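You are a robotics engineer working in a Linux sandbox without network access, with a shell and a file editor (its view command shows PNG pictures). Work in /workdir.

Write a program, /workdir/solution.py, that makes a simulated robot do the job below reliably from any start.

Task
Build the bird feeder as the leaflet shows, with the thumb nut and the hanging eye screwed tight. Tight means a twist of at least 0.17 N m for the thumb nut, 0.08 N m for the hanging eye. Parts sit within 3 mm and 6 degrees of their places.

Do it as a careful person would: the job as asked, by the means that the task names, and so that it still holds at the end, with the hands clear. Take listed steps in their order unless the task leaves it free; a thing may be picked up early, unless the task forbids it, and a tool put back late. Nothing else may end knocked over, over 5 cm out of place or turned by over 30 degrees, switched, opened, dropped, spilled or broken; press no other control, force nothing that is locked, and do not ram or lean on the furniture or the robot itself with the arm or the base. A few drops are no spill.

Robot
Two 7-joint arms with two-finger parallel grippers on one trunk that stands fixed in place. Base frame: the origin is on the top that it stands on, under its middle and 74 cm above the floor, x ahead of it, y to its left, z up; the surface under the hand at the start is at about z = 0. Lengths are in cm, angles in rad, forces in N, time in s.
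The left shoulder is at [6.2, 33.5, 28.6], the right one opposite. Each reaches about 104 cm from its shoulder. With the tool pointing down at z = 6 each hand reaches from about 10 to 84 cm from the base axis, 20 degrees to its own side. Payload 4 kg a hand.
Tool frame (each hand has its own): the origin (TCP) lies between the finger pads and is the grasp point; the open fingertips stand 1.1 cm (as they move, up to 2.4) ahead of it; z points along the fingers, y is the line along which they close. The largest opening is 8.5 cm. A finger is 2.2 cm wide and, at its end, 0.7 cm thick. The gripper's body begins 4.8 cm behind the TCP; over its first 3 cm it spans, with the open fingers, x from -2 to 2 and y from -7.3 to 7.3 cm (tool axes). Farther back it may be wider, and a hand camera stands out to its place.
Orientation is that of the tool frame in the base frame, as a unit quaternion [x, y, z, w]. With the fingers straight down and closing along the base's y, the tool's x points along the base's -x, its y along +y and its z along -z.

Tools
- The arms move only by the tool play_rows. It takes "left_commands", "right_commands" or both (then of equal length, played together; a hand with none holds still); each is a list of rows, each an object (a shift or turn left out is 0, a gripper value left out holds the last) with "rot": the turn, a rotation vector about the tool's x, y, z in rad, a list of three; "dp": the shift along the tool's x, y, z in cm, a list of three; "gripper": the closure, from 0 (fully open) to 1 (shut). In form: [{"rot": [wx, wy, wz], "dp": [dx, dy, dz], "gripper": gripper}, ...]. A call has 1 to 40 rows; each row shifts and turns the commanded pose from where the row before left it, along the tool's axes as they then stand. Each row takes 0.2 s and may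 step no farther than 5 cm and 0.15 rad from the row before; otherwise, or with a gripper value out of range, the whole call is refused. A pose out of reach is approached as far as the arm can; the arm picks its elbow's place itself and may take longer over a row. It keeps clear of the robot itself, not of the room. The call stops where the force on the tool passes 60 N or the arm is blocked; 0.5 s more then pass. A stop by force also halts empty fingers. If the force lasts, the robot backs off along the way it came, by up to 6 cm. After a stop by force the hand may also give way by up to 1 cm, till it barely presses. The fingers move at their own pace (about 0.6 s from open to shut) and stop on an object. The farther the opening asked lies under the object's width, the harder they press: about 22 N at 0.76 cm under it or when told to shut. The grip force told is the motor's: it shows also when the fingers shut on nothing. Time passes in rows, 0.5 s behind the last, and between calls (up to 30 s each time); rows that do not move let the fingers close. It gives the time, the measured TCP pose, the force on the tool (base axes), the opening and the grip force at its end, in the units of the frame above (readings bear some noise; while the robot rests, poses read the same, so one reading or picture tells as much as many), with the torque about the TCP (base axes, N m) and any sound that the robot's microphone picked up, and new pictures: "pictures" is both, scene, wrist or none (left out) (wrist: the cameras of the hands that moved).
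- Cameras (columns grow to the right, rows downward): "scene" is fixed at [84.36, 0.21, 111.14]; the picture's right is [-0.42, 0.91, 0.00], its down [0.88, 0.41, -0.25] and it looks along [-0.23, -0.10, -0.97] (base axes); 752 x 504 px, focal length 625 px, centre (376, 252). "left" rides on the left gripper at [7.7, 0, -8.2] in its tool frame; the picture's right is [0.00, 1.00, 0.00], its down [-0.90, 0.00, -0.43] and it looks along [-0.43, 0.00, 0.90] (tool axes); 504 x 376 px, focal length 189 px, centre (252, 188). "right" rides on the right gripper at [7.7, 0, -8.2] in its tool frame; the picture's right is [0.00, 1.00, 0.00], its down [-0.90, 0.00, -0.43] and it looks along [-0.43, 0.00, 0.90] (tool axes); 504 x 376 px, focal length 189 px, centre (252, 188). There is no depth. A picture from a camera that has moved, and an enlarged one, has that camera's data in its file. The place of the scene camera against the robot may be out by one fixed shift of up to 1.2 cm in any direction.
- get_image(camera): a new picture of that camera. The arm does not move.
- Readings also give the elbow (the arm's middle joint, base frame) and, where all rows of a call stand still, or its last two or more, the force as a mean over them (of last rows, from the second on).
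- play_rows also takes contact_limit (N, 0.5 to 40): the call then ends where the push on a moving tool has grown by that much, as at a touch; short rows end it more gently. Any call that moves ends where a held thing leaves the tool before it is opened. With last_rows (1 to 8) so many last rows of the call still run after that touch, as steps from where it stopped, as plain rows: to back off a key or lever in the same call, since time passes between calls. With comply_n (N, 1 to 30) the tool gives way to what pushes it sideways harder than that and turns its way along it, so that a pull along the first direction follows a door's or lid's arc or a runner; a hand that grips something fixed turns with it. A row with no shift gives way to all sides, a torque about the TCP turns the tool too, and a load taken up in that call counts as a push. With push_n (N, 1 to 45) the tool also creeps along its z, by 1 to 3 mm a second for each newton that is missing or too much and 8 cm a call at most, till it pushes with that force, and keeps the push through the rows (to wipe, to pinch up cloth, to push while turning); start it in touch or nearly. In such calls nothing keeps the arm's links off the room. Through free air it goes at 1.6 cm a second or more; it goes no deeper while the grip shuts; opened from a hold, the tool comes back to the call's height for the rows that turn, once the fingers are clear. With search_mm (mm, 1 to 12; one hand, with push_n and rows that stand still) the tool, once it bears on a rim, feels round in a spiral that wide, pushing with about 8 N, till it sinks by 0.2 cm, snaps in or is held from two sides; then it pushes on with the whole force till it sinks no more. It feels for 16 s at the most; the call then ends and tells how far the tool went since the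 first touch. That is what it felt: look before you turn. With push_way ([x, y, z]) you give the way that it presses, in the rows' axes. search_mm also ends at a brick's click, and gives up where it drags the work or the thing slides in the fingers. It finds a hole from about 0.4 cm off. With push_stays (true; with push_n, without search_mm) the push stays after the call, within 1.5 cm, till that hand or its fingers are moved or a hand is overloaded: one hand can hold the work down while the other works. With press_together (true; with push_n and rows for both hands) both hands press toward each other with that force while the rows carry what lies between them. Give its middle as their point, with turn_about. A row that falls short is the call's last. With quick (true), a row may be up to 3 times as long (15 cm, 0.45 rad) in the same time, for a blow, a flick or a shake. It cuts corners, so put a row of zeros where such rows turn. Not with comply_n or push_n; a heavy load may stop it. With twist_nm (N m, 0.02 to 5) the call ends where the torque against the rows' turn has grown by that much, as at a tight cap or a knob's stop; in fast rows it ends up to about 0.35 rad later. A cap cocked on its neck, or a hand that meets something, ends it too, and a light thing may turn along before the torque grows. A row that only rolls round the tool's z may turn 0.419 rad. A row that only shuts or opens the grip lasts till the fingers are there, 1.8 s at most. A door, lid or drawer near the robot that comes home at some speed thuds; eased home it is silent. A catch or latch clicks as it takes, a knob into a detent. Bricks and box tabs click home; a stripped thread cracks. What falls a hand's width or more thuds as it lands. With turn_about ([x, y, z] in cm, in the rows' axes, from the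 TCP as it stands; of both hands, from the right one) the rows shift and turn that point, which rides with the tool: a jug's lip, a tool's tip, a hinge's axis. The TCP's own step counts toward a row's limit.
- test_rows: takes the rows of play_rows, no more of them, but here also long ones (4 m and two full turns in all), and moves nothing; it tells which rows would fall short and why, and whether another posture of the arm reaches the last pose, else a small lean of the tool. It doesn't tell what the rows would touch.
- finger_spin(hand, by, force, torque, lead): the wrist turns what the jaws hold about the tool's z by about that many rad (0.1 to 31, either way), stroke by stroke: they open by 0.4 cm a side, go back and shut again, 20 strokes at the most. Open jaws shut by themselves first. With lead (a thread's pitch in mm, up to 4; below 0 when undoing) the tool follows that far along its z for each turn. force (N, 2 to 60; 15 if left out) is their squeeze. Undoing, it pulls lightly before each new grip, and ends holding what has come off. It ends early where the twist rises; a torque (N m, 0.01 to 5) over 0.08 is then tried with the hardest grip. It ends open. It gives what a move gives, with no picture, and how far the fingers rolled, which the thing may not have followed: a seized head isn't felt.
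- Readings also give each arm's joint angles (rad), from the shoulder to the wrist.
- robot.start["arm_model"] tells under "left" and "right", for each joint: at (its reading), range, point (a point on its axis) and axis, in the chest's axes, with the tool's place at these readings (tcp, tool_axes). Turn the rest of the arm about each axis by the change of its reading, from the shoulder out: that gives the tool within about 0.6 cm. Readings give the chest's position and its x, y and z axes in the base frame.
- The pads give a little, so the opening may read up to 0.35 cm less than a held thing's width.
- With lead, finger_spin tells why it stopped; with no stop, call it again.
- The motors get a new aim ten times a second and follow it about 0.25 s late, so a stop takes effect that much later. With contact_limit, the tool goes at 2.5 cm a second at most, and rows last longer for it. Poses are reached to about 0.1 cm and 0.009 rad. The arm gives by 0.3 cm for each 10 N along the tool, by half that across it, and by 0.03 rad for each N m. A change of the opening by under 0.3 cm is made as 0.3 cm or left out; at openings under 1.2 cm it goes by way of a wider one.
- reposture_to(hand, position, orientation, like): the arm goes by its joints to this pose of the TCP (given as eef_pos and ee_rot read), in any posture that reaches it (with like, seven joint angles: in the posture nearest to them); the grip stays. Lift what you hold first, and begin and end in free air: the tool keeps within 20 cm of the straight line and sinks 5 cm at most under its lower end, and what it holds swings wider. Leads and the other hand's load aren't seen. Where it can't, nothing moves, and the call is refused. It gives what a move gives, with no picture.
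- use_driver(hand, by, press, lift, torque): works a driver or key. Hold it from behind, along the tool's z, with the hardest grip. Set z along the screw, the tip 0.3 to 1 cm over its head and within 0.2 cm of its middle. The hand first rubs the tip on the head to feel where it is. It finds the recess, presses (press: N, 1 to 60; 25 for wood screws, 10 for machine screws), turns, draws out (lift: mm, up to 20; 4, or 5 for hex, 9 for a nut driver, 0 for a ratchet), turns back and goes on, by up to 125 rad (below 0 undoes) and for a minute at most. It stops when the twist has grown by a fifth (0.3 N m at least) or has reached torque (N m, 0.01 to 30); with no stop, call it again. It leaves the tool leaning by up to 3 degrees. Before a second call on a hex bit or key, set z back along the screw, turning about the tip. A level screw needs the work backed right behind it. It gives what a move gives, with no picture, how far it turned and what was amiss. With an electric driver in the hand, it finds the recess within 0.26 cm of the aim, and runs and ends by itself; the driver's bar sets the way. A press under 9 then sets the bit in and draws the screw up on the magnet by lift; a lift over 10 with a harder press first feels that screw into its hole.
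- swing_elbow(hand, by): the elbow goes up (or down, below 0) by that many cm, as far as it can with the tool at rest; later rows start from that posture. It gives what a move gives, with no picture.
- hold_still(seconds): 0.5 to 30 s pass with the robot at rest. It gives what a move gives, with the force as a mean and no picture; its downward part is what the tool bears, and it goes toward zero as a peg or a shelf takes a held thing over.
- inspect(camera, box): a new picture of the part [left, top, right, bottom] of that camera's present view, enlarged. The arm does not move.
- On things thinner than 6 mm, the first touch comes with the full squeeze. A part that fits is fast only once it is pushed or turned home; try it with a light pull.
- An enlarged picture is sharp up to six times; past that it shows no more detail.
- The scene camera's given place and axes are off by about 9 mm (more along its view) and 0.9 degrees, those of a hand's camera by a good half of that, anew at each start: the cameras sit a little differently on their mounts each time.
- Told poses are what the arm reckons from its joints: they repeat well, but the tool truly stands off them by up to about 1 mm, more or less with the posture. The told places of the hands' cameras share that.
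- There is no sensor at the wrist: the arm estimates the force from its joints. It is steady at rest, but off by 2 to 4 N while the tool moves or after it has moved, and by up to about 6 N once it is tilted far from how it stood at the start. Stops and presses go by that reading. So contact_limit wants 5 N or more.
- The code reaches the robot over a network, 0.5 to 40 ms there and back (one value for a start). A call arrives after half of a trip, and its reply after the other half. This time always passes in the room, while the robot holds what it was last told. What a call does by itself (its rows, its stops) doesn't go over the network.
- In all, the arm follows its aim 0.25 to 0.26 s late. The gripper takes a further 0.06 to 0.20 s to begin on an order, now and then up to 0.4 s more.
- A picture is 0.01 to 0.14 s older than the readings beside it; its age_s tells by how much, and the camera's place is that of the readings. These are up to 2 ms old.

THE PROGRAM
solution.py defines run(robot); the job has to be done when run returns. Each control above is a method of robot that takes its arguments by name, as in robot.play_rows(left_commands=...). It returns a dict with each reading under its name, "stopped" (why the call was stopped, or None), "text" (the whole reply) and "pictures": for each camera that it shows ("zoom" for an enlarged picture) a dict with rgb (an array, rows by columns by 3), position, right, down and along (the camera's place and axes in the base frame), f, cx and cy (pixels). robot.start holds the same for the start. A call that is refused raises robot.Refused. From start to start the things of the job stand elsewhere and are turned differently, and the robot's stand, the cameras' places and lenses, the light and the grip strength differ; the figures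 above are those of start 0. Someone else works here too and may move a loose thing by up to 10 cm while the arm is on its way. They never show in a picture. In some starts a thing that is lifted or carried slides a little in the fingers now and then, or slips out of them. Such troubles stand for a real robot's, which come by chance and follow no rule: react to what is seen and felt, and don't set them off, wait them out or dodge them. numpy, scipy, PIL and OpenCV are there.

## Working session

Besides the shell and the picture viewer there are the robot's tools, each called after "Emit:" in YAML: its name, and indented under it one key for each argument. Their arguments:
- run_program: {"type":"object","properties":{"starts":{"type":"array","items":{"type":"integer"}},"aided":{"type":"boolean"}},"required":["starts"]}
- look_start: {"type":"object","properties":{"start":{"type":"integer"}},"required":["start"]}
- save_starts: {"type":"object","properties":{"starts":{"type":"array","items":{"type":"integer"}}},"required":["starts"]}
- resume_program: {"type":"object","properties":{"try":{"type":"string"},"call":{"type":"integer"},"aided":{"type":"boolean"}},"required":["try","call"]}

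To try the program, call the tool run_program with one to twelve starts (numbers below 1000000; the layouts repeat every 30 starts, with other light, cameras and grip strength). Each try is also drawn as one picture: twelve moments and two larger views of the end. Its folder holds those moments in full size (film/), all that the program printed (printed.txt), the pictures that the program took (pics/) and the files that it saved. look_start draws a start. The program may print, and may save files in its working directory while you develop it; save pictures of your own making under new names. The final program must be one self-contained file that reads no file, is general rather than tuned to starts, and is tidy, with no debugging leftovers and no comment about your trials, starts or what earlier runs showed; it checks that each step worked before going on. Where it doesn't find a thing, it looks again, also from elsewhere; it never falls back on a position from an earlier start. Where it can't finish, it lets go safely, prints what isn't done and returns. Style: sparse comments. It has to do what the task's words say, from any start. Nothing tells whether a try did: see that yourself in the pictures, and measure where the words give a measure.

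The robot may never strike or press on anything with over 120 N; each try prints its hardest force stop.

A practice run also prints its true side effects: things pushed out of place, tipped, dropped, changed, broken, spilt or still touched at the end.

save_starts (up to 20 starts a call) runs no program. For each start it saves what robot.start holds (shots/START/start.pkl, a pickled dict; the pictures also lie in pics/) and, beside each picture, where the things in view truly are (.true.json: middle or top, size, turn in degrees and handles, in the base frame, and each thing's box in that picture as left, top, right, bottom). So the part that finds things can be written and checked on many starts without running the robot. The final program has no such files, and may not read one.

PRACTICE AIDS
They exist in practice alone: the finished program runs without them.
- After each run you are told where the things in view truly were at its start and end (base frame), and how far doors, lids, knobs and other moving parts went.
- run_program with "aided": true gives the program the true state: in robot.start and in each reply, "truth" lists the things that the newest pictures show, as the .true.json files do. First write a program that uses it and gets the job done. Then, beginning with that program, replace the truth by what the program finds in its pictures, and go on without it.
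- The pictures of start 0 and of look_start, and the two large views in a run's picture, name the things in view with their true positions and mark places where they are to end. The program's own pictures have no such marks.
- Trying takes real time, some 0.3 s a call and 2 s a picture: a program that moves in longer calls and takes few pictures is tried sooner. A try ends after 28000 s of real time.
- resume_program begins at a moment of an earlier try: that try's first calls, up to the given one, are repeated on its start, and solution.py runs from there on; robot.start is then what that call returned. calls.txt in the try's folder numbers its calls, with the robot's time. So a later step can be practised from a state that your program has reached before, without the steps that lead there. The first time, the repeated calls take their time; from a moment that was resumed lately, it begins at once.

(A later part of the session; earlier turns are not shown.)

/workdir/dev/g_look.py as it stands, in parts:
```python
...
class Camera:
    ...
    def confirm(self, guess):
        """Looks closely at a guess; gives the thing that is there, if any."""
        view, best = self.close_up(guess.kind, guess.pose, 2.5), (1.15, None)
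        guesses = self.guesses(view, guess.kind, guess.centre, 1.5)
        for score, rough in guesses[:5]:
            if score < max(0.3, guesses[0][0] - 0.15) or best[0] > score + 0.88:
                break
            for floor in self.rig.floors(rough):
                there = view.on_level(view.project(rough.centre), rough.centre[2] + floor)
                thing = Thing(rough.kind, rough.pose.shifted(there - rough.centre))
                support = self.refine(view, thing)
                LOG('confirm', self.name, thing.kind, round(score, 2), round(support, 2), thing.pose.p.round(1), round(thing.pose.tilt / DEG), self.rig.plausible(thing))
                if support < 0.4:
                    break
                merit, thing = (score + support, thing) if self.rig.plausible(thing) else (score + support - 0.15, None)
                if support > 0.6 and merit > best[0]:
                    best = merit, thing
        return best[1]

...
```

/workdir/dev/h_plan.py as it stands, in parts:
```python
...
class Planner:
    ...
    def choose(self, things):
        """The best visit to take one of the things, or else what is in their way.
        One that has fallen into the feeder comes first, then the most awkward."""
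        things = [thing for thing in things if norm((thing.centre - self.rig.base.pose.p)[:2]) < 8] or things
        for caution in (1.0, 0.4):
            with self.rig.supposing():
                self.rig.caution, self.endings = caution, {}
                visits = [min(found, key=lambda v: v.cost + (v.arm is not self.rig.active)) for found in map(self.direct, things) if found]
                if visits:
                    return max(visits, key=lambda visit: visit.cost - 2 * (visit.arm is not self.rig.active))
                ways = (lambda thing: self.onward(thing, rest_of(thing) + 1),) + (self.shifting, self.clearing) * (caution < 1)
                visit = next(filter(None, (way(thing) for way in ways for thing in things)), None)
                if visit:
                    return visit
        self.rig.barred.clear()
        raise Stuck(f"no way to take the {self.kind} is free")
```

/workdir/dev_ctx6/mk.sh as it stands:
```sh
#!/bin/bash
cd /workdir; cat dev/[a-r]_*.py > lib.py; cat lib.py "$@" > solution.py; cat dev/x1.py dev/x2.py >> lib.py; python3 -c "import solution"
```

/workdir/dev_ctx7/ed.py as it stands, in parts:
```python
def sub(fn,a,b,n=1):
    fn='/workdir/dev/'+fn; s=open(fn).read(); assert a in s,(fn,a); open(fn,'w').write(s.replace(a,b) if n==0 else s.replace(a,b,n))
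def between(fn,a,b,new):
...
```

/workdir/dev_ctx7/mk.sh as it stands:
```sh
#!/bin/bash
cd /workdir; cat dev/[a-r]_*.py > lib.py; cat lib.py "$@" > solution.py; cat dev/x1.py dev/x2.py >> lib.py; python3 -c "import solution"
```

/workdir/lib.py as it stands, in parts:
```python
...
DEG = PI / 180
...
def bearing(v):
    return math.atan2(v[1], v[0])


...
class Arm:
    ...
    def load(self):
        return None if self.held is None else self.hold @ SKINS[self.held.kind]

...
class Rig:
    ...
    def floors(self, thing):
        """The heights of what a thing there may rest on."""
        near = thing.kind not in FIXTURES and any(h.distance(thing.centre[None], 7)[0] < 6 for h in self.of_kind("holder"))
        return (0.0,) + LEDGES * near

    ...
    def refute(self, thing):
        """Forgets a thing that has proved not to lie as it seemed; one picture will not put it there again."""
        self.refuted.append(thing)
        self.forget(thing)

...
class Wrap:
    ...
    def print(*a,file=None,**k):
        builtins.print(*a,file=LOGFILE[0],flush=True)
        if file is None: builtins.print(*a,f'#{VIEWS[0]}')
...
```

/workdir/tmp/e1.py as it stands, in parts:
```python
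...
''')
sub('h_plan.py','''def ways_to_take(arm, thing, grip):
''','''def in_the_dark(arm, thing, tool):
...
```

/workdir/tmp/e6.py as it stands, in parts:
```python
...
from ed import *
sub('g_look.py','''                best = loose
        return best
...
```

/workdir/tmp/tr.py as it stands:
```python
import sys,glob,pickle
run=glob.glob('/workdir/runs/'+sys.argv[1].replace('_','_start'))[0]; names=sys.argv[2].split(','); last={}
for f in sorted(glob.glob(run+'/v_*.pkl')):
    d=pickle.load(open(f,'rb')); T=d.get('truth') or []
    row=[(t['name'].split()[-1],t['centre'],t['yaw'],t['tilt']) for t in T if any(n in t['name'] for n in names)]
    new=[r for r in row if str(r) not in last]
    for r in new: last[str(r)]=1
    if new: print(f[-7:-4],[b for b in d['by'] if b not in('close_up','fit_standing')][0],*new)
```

```bash
cd /workdir && cp -r dev dev_ctx8 && python3 - <<'E'
import sys; sys.path.insert(0,'/workdir/dev')
from ed import *
sub('g_look.py',"for floor in self.rig.floors(rough):","for floor in self.rig.floors(rough) if score > 0.4 or rough.level else ():")
sub('h_plan.py',"""        self.rig.barred.clear()
""","""        self.rig.barred.clear()
        for thing in things:
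            self.rig.refute(thing)
""")
E
cat dev/a_base.py dev/b_kin.py | head -220
```

```text
"""Builds the bird feeder of the leaflet. Lengths are in cm, angles in rad unless named otherwise."""
import contextlib
import functools
import itertools
import math
from dataclasses import dataclass, field, replace

import cv2
import numpy as np
from scipy.optimize import least_squares
from scipy.spatial.transform import Rotation

PI = math.pi
DEG = PI / 180
UP = np.array([0.0, 0.0, 1.0])
HANDS = ("left", "right")


class Failed(Exception):
    """A step did not work out."""


class Stuck(Failed):
    """Trying the same again is unlikely to help."""


def vec(*values):
    return np.array(values, float)


def norm(v):
    return float(np.linalg.norm(v))


def unit(v):
    v = np.asarray(v, float)
    return v / np.maximum(np.linalg.norm(v, axis=-1, keepdims=True), 1e-12)


def wrap(angle, period=2 * PI):
    return (angle + period / 2) % period - period / 2


def turn(rotvec):
    return Rotation.from_rotvec(rotvec).as_matrix()


def rotvec_of(matrix):
    return Rotation.from_matrix(matrix).as_rotvec()


def about(axis, angles):
    """Rotation matrices about one unit axis."""
    x, y, z = axis
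    k = np.array([[0, -z, y], [z, 0, -x], [-y, x, 0]], float)
    angles = np.asarray(angles, float)[..., None, None]
    return np.eye(3) + np.sin(angles) * k + (1 - np.cos(angles)) * (k @ k)


def rot_x(angle):
    return about((1, 0, 0), angle)


def rot_y(angle):
    return about((0, 1, 0), angle)


def rot_z(angle):
    return about((0, 0, 1), angle)


def heading(angle):
    return vec(math.cos(angle), math.sin(angle), 0)


def bearing(v):
    return math.atan2(v[1], v[0])


def tool_axes(yaw, lean=0.0):
    """Fingers down, the camera on the side of yaw; a lean above 0 lays the hand over towards its camera."""
    return rot_z(yaw) @ rot_y(lean) @ np.diag([1.0, -1.0, -1.0])


class Pose:
    def __init__(self, p=(0, 0, 0), R=None):
        self.p = np.array(p, float)
        self.R = np.eye(3) if R is None else np.array(R, float)

    def __matmul__(self, other):
        if isinstance(other, Pose):
            return Pose(self.p + self.R @ other.p, self.R @ other.R)
        return np.asarray(other, float) @ self.R.T + self.p

    def inverse(self):
        return Pose(-self.R.T @ self.p, self.R.T)

    def local(self, points):
        return (np.asarray(points, float) - self.p) @ self.R

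    def shifted(self, by):
        return Pose(self.p + by, self.R)

    def turned(self, rotvec, centre):
        R = turn(rotvec)
        return Pose(centre + R @ (self.p - centre), R @ self.R)

    def apart(self, other, lever=15):
        """The distance to another pose, with a turn counted at a lever's end."""
        return math.hypot(norm(other.p - self.p), lever * np.linalg.norm(other.R - self.R) / math.sqrt(2))

    def steps_to(self, goal, step, swing):
        w = rotvec_of(self.R.T @ goal.R)
        n = max(1, math.ceil(max(norm(goal.p - self.p) / step, norm(w) / swing)))
        return [Pose(self.p + (goal.p - self.p) * k / n, self.R @ turn(w * k / n)) for k in range(1, n + 1)]

    @property
    def yaw(self):
        return bearing(self.R[:, 0])

    @property
    def tilt(self):
        return math.acos(np.clip(self.R[2, 2], -1, 1))


# ---------------------------------------------------------------- arm kinematics

class Chain:
    """Forward and inverse kinematics of one arm."""

    def __init__(self, model, chest):
        self.axes = unit(model["axis"])
        self.points = np.array(model["point"]) + chest
        self.tool = Pose(np.array(model["tcp"]) + chest, Rotation.from_matrix(np.array(model["tool_axes"]).T).as_matrix())
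        self.at = np.array(model["at"])
        self.low, self.high = np.array(model["range"]).T
        points, axes, tcp, R = (a[0] for a in self.forward(np.zeros((1, 7))))
        self.signs = np.sign(axes[np.arange(7), [2, 1, 2, 1, 2, 1, 2]])
        self.upright = R[:]
        self.shoulder = vec(*points[0, :2], points[1, 2])
        self.upper, self.fore, self.wrist = np.diff([points[1, 2], points[3, 2], points[5, 2], tcp[2]])

    def forward(self, q):
        R, t = np.tile(np.eye(3), (len(q), 1, 1)), np.zeros((len(q), 3))
        points, axes = [], []
        for j in range(7):
            points.append(R @ self.points[j] + t)
            axes.append(R @ self.axes[j])
            R = R @ about(self.axes[j], q[:, j] - self.at[j])
            t = points[-1] - R @ self.points[j]
        return np.stack(points, 1), np.stack(axes, 1), R @ self.tool.p + t, R @ self.tool.R

    def settle(self, q, pose, rounds=3):
        """The least change of the joints that brings the tool to a pose, and what is left of the way."""
        for k in range(rounds + 1):
            points, axes, tcp, R = self.forward(q)
            error = np.hstack([(pose.p - tcp) / 100, Rotation.from_matrix(pose.R @ R.transpose(0, 2, 1)).as_rotvec()])
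            if k == rounds:
                return q, np.linalg.norm(error, axis=1)
            J = np.concatenate([np.cross(axes, (tcp[:, None] - points) / 100), axes], 2)
            move = np.linalg.solve(J.transpose(0, 2, 1) @ J + 1e-4 * np.eye(6), error[..., None])
            q = q + (J @ move)[..., 0]

    def room(self, q):
        return np.minimum(q - self.low, self.high - q).min(-1)

    def postures(self, pose, swivels=(0, 0.35, -0.35, 0.7, -0.7, 1.05, -1.05)):
        """Joint angles that reach a pose with the elbow up, and how far the elbow is swung in each."""
        line = pose.p - self.wrist * pose.R[:, 2] - self.shoulder
        span = norm(line)
        if not 26 < span < self.upper + self.fore - 0.6:
            return np.zeros((0, 7)), np.zeros(0)
        line = line / span
        along = (span ** 2 + self.upper ** 2 - self.fore ** 2) / (2 * span)
        swivels = np.array(swivels, float)
        elbow = along * line + math.sqrt(self.upper ** 2 - along ** 2) * about(line, swivels) @ unit(UP - line * line[2])
        t = np.zeros((len(swivels), 7))
        R = np.tile(np.eye(3), (len(swivels), 1, 1))
        for j, way in ((0, elbow), (2, span * line - elbow), (4, np.tile(pose.R[:, 2], (len(swivels), 1)))):
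            d = np.einsum("nji,nj->ni", R, unit(way))
            t[:, j], t[:, j + 1] = np.arctan2(d[:, 1], d[:, 0]), np.arccos(np.clip(d[:, 2], -1, 1))
            R = R @ rot_z(t[:, j]) @ rot_y(t[:, j + 1])
        rest = R.transpose(0, 2, 1) @ pose.R @ self.upright.T
        t[:, 6] = np.arctan2(rest[:, 1, 0], rest[:, 0, 0])
        found = []
        for flips in itertools.product((False, True), repeat=3):
            other = t.copy()
            for j in np.flatnonzero(flips) * 2:
                other[:, [j, j + 2]] += PI
                other[:, j + 1] *= -1
            found.append(wrap(other * self.signs))
        q, swivels = np.vstack(found), np.tile(swivels, 8)
        keep = self.room(q) > 0.05
        if not keep.any():
            return np.zeros((0, 7)), np.zeros(0)
        q, left = self.settle(q[keep], pose)
        good = (left < 0.003) & (self.room(q) > 0.12)
        return q[good], swivels[keep][good]

    def follow(self, q, poses):
        """The joints along a way of the tool from each posture, and which postures stay within reach."""
        track, good = [], np.ones(len(q), bool)
        for pose in poses:
            after, left = self.settle(q, pose, 2)
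            good &= (left < 0.004) & (self.room(after) > 0.08) & (np.abs(after - q).max(1) < 0.6)
            q = after
            track.append(q)
        return np.stack(track, 1), good
```

```bash
cd /workdir && bash dev/mk.sh dev/x1.py dev/x2.py dev/t_all.py && tail -2 solution.py
```

```text
ALL_STEPS=list(STEPS); main_run=run
def run(robot): dev_run(robot)
```

Emit:
run_program:
  starts: [14,19,20,23,24,26,27,28]
  aided: true

```text
start 14: the program ran to its end; ended at 1027 s after 677 calls; force stops 0; side effects: none; picture: runs/037_start14/film.png
truly, at the start (base frame, cm): feeder base middle [50.3, -1.8, 11.3], turned -62.0 degrees; perch middle [35.7, -20.0, 2.3], turned -73.0 degrees; perch middle [81.0, -22.8, 2.3], turned 170.0 degrees; perch middle [70.1, -31.7, 2.3], turned 121.0 degrees; perch middle [61.7, -26.9, 2.3], turned -133.0 degrees; seed cone middle [35.6, 22.9, 1.4], turned 2.0 degrees; port ring middle [40.8, 12.0, 1.6], turned 143.0 degrees; seed tube middle [31.4, 10.2, 2.8], turned 42.0 degrees; port ring middle [25.7, -12.5, 1.6], turned 114.0 degrees; seed tube middle [20.5, 6.9, 2.8], turned 76.0 degrees; feeder roof middle [61.3, -42.5, 2.3], turned -131.0 degrees; thumb nut middle [12.7, -2.3, 0.8], turned 73.0 degrees; hanging eye middle [42.0, -30.0, 0.8], turned 144.0 degrees; leaflet middle [31.9, -49.0, 13.3], turned 148.0 degrees; perch holder middle [57.3, -20.5, 1.1], turned 135.0 degrees
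truly, at the end (base frame, cm): feeder base middle [50.5, -1.6, 11.3], turned -68.0 degrees; perch middle [48.1, -7.3, 3.1], turned 156.0 degrees; perch middle [44.8, 0.9, 3.1], turned 66.0 degrees; perch middle [52.9, 4.1, 3.1], turned -23.0 degrees; perch middle [56.2, -4.1, 3.1], turned 67.0 degrees; seed cone middle [50.5, -1.7, 2.9], turned -18.0 degrees; port ring middle [50.5, -1.6, 9.7], turned 116.0 degrees; seed tube middle [50.5, -1.6, 6.0], turned 21.0 degrees; port ring middle [50.5, -1.6, 2.4], turned 22.0 degrees; seed tube middle [50.5, -1.7, 13.3], turned -7.0 degrees; feeder roof middle [50.6, -1.7, 17.7], turned -140.0 degrees; thumb nut middle [50.5, -1.6, 20.7], turned 22.0 degrees; hanging eye middle [50.5, -1.6, 23.8], turned 84.0 degrees; leaflet middle [31.9, -49.0, 13.3], turned 148.0 degrees
The feeder is built. #224

start 19: the program ran to its end; ended at 947 s after 667 calls; force stops 0; side effects: none; picture: runs/037_start19/film.png
truly, at the start (base frame, cm): feeder base middle [51.6, -9.1, 11.3], turned 136.0 degrees; perch middle [73.1, -22.2, 2.3], turned -120.0 degrees; perch middle [72.9, -8.7, 2.3], turned -180.0 degrees; perch middle [41.1, -17.2, 2.3], turned -18.0 degrees; perch middle [65.1, 1.8, 2.3], turned 27.0 degrees; seed cone middle [17.5, 11.6, 1.4], turned 154.0 degrees; port ring middle [36.1, 4.7, 1.6], turned -156.0 degrees; seed tube middle [22.0, 4.5, 2.8], turned 1.0 degrees; port ring middle [42.6, 18.8, 1.6], turned 39.0 degrees; seed tube middle [55.9, 9.8, 2.8], turned 171.0 degrees; feeder roof middle [79.5, -34.3, 2.3], turned -139.0 degrees; thumb nut middle [31.5, 27.7, 0.8], turned 94.0 degrees; hanging eye middle [82.0, -19.3, 0.8], turned -19.0 degrees; perch holder middle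 [64.3, -20.5, 1.1], turned 135.0 degrees; leaflet middle [51.2, -48.2, 13.3], turned 136.0 degrees
truly, at the end (base frame, cm): feeder base middle [51.7, -9.2, 11.3], turned 132.0 degrees; perch middle [57.9, -9.5, 3.1], turned 87.0 degrees; perch middle [52.0, -3.0, 3.1], turned 178.0 degrees; perch middle [51.4, -15.4, 3.1], turned 177.0 degrees; perch middle [45.5, -8.9, 3.1], turned 87.0 degrees; seed tube middle [51.7, -9.1, 6.0], turned -77.0 degrees; port ring middle [51.6, -9.2, 2.4], turned 133.0 degrees; seed tube middle [51.7, -9.2, 13.3], turned 153.0 degrees; feeder roof middle [51.7, -9.1, 17.7], turned -144.0 degrees; thumb nut middle [51.7, -9.2, 20.7], turned 67.0 degrees; hanging eye middle [51.7, -9.2, 23.8], turned 72.0 degrees
The feeder is built. #229

start 20: the program ran to its end; ended at 997 s after 691 calls; force stops 0; side effects: none; picture: runs/037_start20/film.png
truly, at the start (base frame, cm): feeder base middle [42.6, 7.8, 11.3], turned 44.0 degrees; perch middle [51.1, -32.2, 2.3], turned -69.0 degrees; perch middle [73.0, -17.3, 2.3], turned -30.0 degrees; perch middle [71.3, -25.3, 2.3], turned 16.0 degrees; perch middle [28.6, -15.3, 2.3], turned 94.0 degrees; seed cone middle [37.2, 23.7, 1.4], turned 4.0 degrees; port ring middle [18.8, -12.1, 1.6], turned 39.0 degrees; seed tube middle [38.9, -13.6, 2.8], turned -138.0 degrees; port ring middle [48.8, -6.7, 1.6], turned 40.0 degrees; seed tube middle [13.0, 6.4, 2.8], turned -72.0 degrees; feeder roof middle [59.9, -28.8, 2.3], turned 134.0 degrees; thumb nut middle [25.7, 25.6, 0.8], turned 70.0 degrees; hanging eye middle [63.3, -5.9, 0.8], turned 131.0 degrees; leaflet middle [39.1, -43.3, 13.3], turned 126.0 degrees; perch holder middle [53.7, -17.0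, 1.1], turned 135.0 degrees
truly, at the end (base frame, cm): feeder base middle [42.6, 7.8, 11.3], turned 43.0 degrees; perch middle [48.8, 7.5, 3.1], turned -92.0 degrees; perch middle [42.3, 1.6, 3.1], turned -3.0 degrees; perch middle [42.8, 14.0, 3.1], turned -3.0 degrees; seed cone middle [42.6, 7.9, 2.9], turned 44.0 degrees; port ring middle [42.6, 7.9, 9.7], turned 132.0 degrees; seed tube middle [42.6, 7.8, 13.3], turned -138.0 degrees; port ring middle [42.6, 7.8, 2.4], turned 44.0 degrees; seed tube middle [42.6, 7.9, 6.0], turned -149.0 degrees; feeder roof middle [42.6, 7.8, 17.7], turned 141.0 degrees; thumb nut middle [42.6, 7.8, 20.7], turned 46.0 degrees; hanging eye middle [42.6, 7.8, 23.8], turned -122.0 degrees; leaflet middle [39.1, -43.3, 13.3], turned 126.0 degrees
The feeder is built. #242

start 23: the program ran to its end; ended at 1027 s after 715 calls; force stops 0; side effects: none; picture: runs/037_start23/film.png
truly, at the start (base frame, cm): feeder base middle [44.7, -9.7, 11.3], turned -5.0 degrees; perch middle [62.5, -4.9, 2.3], turned 6.0 degrees; perch middle [52.3, -33.2, 2.3], turned -145.0 degrees; perch middle [67.5, -17.0, 1.2], turned 50.0 degrees; perch middle [24.4, -13.1, 2.3], turned -160.0 degrees; seed cone middle [59.5, 1.6, 1.4], turned 108.0 degrees; port ring middle [26.4, 11.8, 1.6], turned -53.0 degrees; seed tube middle [30.8, 3.4, 2.8], turned -162.0 degrees; port ring middle [7.6, 11.3, 1.6], turned -125.0 degrees; seed tube middle [50.2, 11.6, 2.8], turned -113.0 degrees; feeder roof middle [76.6, -22.7, 2.3], turned 75.0 degrees; thumb nut middle [37.6, 25.3, 0.8], turned -89.0 degrees; hanging eye middle [70.4, -6.7, 0.8], turned 172.0 degrees; perch holder middle [59.5, -20.9, 1.1], turned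 142.0 degrees; leaflet middle [39.2, -43.6, 13.3], turned 128.0 degrees
truly, at the end (base frame, cm): feeder base middle [44.8, -9.7, 11.3], turned -8.0 degrees; perch middle [48.6, -14.7, 3.1], turned -142.0 degrees; perch middle [41.1, -4.8, 3.1], turned 37.0 degrees; perch middle [49.8, -6.0, 3.1], turned 127.0 degrees; seed cone middle [44.9, -9.7, 2.9], turned 102.0 degrees; port ring middle [44.8, -9.8, 2.4], turned 172.0 degrees; seed tube middle [44.9, -9.7, 13.3], turned 145.0 degrees; port ring middle [44.9, -9.8, 9.7], turned 173.0 degrees; seed tube middle [44.9, -9.8, 6.0], turned -151.0 degrees; feeder roof middle [44.9, -9.7, 17.7], turned 52.0 degrees; thumb nut middle [44.8, -9.7, 20.7], turned -145.0 degrees; hanging eye middle [44.8, -9.7, 23.8], turned -23.0 degrees; leaflet middle [39.2, -43.6, 13.3], turned 128.0 degrees
The feeder is built. #256

start 24: the program ran to its end; ended at 959 s after 669 calls; force stops 0; side effects: none; picture: runs/037_start24/film.png
truly, at the start (base frame, cm): feeder base middle [48.7, -21.8, 11.3], turned 7.0 degrees; perch middle [40.8, -45.2, 2.3], turned -11.0 degrees; perch middle [66.2, -44.6, 2.3], turned -131.0 degrees; perch middle [36.5, -33.6, 2.3], turned -1.0 degrees; perch middle [59.2, -42.1, 2.3], turned 163.0 degrees; seed cone middle [65.5, -36.3, 1.4], turned -146.0 degrees; port ring middle [63.1, -1.0, 1.6], turned -166.0 degrees; seed tube middle [25.1, -6.0, 2.8], turned 48.0 degrees; port ring middle [67.9, -22.7, 1.6], turned -147.0 degrees; seed tube middle [29.1, -17.7, 2.8], turned -88.0 degrees; feeder roof middle [61.9, -62.4, 2.3], turned 122.0 degrees; thumb nut middle [62.3, -15.4, 0.8], turned -167.0 degrees; hanging eye middle [53.3, -36.3, 0.8],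 turned 123.0 degrees; perch holder middle [51.0, -50.0, 1.1], turned 90.0 degrees; leaflet middle [24.5, -61.7, 13.3], turned 97.0 degrees
truly, at the end (base frame, cm): feeder base middle [48.6, -21.7, 11.3], turned 6.0 degrees; perch middle [53.5, -25.6, 3.1], turned 51.0 degrees; perch middle [52.5, -16.9, 3.1], turned 142.0 degrees; perch middle [43.8, -17.8, 3.1], turned 52.0 degrees; perch middle [44.8, -26.5, 3.1], turned -39.0 degrees; seed cone middle [48.6, -21.8, 2.9], turned -108.0 degrees; port ring middle [48.7, -21.7, 9.7], turned -174.0 degrees; seed tube middle [48.7, -21.7, 13.3], turned -36.0 degrees; port ring middle [48.6, -21.7, 2.4], turned -173.0 degrees; seed tube middle [48.7, -21.6, 6.0], turned -37.0 degrees; feeder roof middle [48.7, -21.7, 17.7], turned 133.0 degrees; thumb nut middle [48.6, -21.7, 20.7], turned 154.0 degrees; hanging eye middle [48.6, -21.7, 23.8], turned 52.0 degrees; leaflet middle [24.5, -61.7, 13.3], turned 97.0 degrees
The feeder is built. #225

start 26: the program ran to its end; ended at 930 s after 606 calls; force stops 0; side effects: none; picture: runs/037_start26/film.png
truly, at the start (base frame, cm): feeder base middle [63.9, 32.7, 11.3], turned -161.0 degrees; perch middle [59.5, 1.7, 2.3], turned 111.0 degrees; perch middle [68.0, 7.3, 2.3], turned 107.0 degrees; perch middle [37.4, 12.2, 2.3], turned 2.0 degrees; perch middle [69.9, -2.2, 2.3], turned 45.0 degrees; seed cone middle [41.2, 17.7, 1.4], turned -20.0 degrees; port ring middle [40.2, 26.1, 1.6], turned -114.0 degrees; seed tube middle [67.3, 59.0, 2.8], turned 45.0 degrees; port ring middle [34.9, 52.3, 1.6], turned -116.0 degrees; seed tube middle [42.0, 35.9, 2.8], turned 49.0 degrees; feeder roof middle [41.8, -4.4, 2.3], turned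 97.0 degrees; thumb nut middle [49.1, 31.5, 0.8], turned 18.0 degrees; hanging eye middle [52.5, -6.7, 0.8], turned -66.0 degrees; leaflet middle [18.7, 3.7, 13.3], turned 88.0 degrees; perch holder middle [51.0, 10.0, 1.1], turned 90.0 degrees
truly, at the end (base frame, cm): feeder base middle [63.9, 32.8, 11.3], turned -162.0 degrees; perch middle [69.5, 30.0, 3.1], turned -117.0 degrees; perch middle [66.8, 38.3, 3.1], turned -27.0 degrees; perch middle [61.1, 27.3, 3.1], turned -27.0 degrees; perch middle [58.4, 35.7, 3.1], turned 63.0 degrees; seed cone middle [63.9, 32.9, 2.9], turned -120.0 degrees; port ring middle [63.8, 32.8, 2.4], turned -162.0 degrees; seed tube middle [63.9, 32.8, 6.0], turned 17.0 degrees; port ring middle [63.8, 32.8, 9.7], turned -72.0 degrees; feeder roof middle [63.8, 32.8, 17.7], turned 96.0 degrees; thumb nut middle [63.9, 32.8, 20.7], turned -4.0 degrees; hanging eye middle [63.9, 32.8, 23.8], turned 33.0 degrees
The feeder is built. #225

start 27: the program ran to its end; ended at 908 s after 638 calls; force stops 0; side effects: none; picture: runs/037_start27/film.png
truly, at the start (base frame, cm): feeder base middle [45.1, -11.6, 11.3], turned -141.0 degrees; perch middle [71.2, -23.8, 2.3], turned 177.0 degrees; perch middle [74.7, -29.6, 2.3], turned 79.0 degrees; perch middle [57.3, 7.4, 2.3], turned -6.0 degrees; perch middle [75.2, -16.7, 2.3], turned -115.0 degrees; seed cone middle [30.9, -21.2, 1.4], turned -142.0 degrees; port ring middle [43.2, 7.7, 1.6], turned 141.0 degrees; seed tube middle [47.0, 22.5, 2.8], turned 166.0 degrees; port ring middle [51.4, 13.4, 1.6], turned -131.0 degrees; seed tube middle [22.5, -1.4, 2.8], turned -82.0 degrees; feeder roof middle [68.8, -41.1, 2.3], turned 157.0 degrees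; thumb nut middle [64.4, -6.5, 0.8], turned 13.0 degrees; hanging eye middle [52.8, -23.3, 0.8], turned 64.0 degrees; perch holder middle [64.3, -20.5, 1.1], turned 135.0 degrees; leaflet middle [46.4, -51.3, 13.3], turned 147.0 degrees
truly, at the end (base frame, cm): feeder base middle [45.1, -11.6, 11.3], turned -141.0 degrees; perch middle [44.5, -17.8, 3.1], turned 174.0 degrees; perch middle [51.3, -12.3, 3.1], turned -96.0 degrees; perch middle [45.8, -5.4, 3.1], turned -6.0 degrees; perch middle [38.9, -10.9, 3.1], turned -96.0 degrees; seed cone middle [45.1, -11.6, 2.9], turned -102.0 degrees; port ring middle [45.1, -11.6, 9.7], turned 126.0 degrees; seed tube middle [45.1, -11.6, 6.0], turned 114.0 degrees; port ring middle [45.1, -11.6, 2.4], turned -140.0 degrees; seed tube middle [45.1, -11.6, 13.3], turned -76.0 degrees; feeder roof middle [45.1, -11.6, 17.7], turned 146.0 degrees; thumb nut middle [45.1, -11.6, 20.7], turned -21.0 degrees; hanging eye middle [45.1, -11.6, 23.8], turned -97.0 degrees; leaflet middle [46.4, -51.3, 13.3], turned 147.0 degrees
The feeder is built. #227

start 28: the program ran to its end; ended at 1001 s after 689 calls; force stops 0; side effects: none; picture: runs/037_start28/film.png
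truly, at the start (base frame, cm): feeder base middle [46.4, -8.1, 11.3], turned -120.0 degrees; perch middle [60.0, -2.2, 2.3], turned 73.0 degrees; perch middle [33.2, -14.6, 2.3], turned 150.0 degrees; perch middle [58.0, 5.7, 2.3], turned 82.0 degrees; perch middle [73.3, -10.7, 2.3], turned 142.0 degrees; seed cone middle [21.2, -9.5, 1.4], turned -105.0 degrees; port ring middle [15.0, 8.6, 1.6], turned -57.0 degrees; seed tube middle [36.0, 24.7, 2.8], turned -153.0 degrees; port ring middle [18.3, 20.6, 1.6], turned -143.0 degrees; seed tube middle [41.0, 9.4, 2.8], turned -127.0 degrees; feeder roof middle [80.4, -27.8, 2.3], turned -176.0 degrees; thumb nut middle [43.6, 16.6, 0.8], turned 71.0 degrees; hanging eye middle [68.1, -21.2, 0.8], turned 121.0 degrees; perch holder middle [57.3, -20.5, 1.1], turned 135.0 degrees; leaflet middle [33.3, -50.5, 13.3], turned 155.0 degrees
truly, at the end (base frame, cm): feeder base middle [46.4, -8.2, 11.3], turned -120.0 degrees; perch middle [52.4, -6.5, 3.1], turned -75.0 degrees; perch middle [44.8, -2.2, 3.1], turned -164.0 degrees; perch middle [40.4, -9.8, 3.1], turned 105.0 degrees; perch middle [48.0, -14.2, 3.1], turned -165.0 degrees; seed cone middle [46.4, -8.2, 2.9], turned -20.0 degrees; port ring middle [46.4, -8.1, 2.4], turned 60.0 degrees; seed tube middle [46.4, -8.2, 6.0], turned -168.0 degrees; feeder roof middle [46.4, -8.2, 17.7], turned 171.0 degrees; thumb nut middle [46.4, -8.2, 20.7], turned 44.0 degrees; hanging eye middle [46.4, -8.2, 23.8], turned 75.0 degrees; leaflet middle [33.3, -50.5, 13.3], turned 155.0 degrees
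The feeder is built. #237
```

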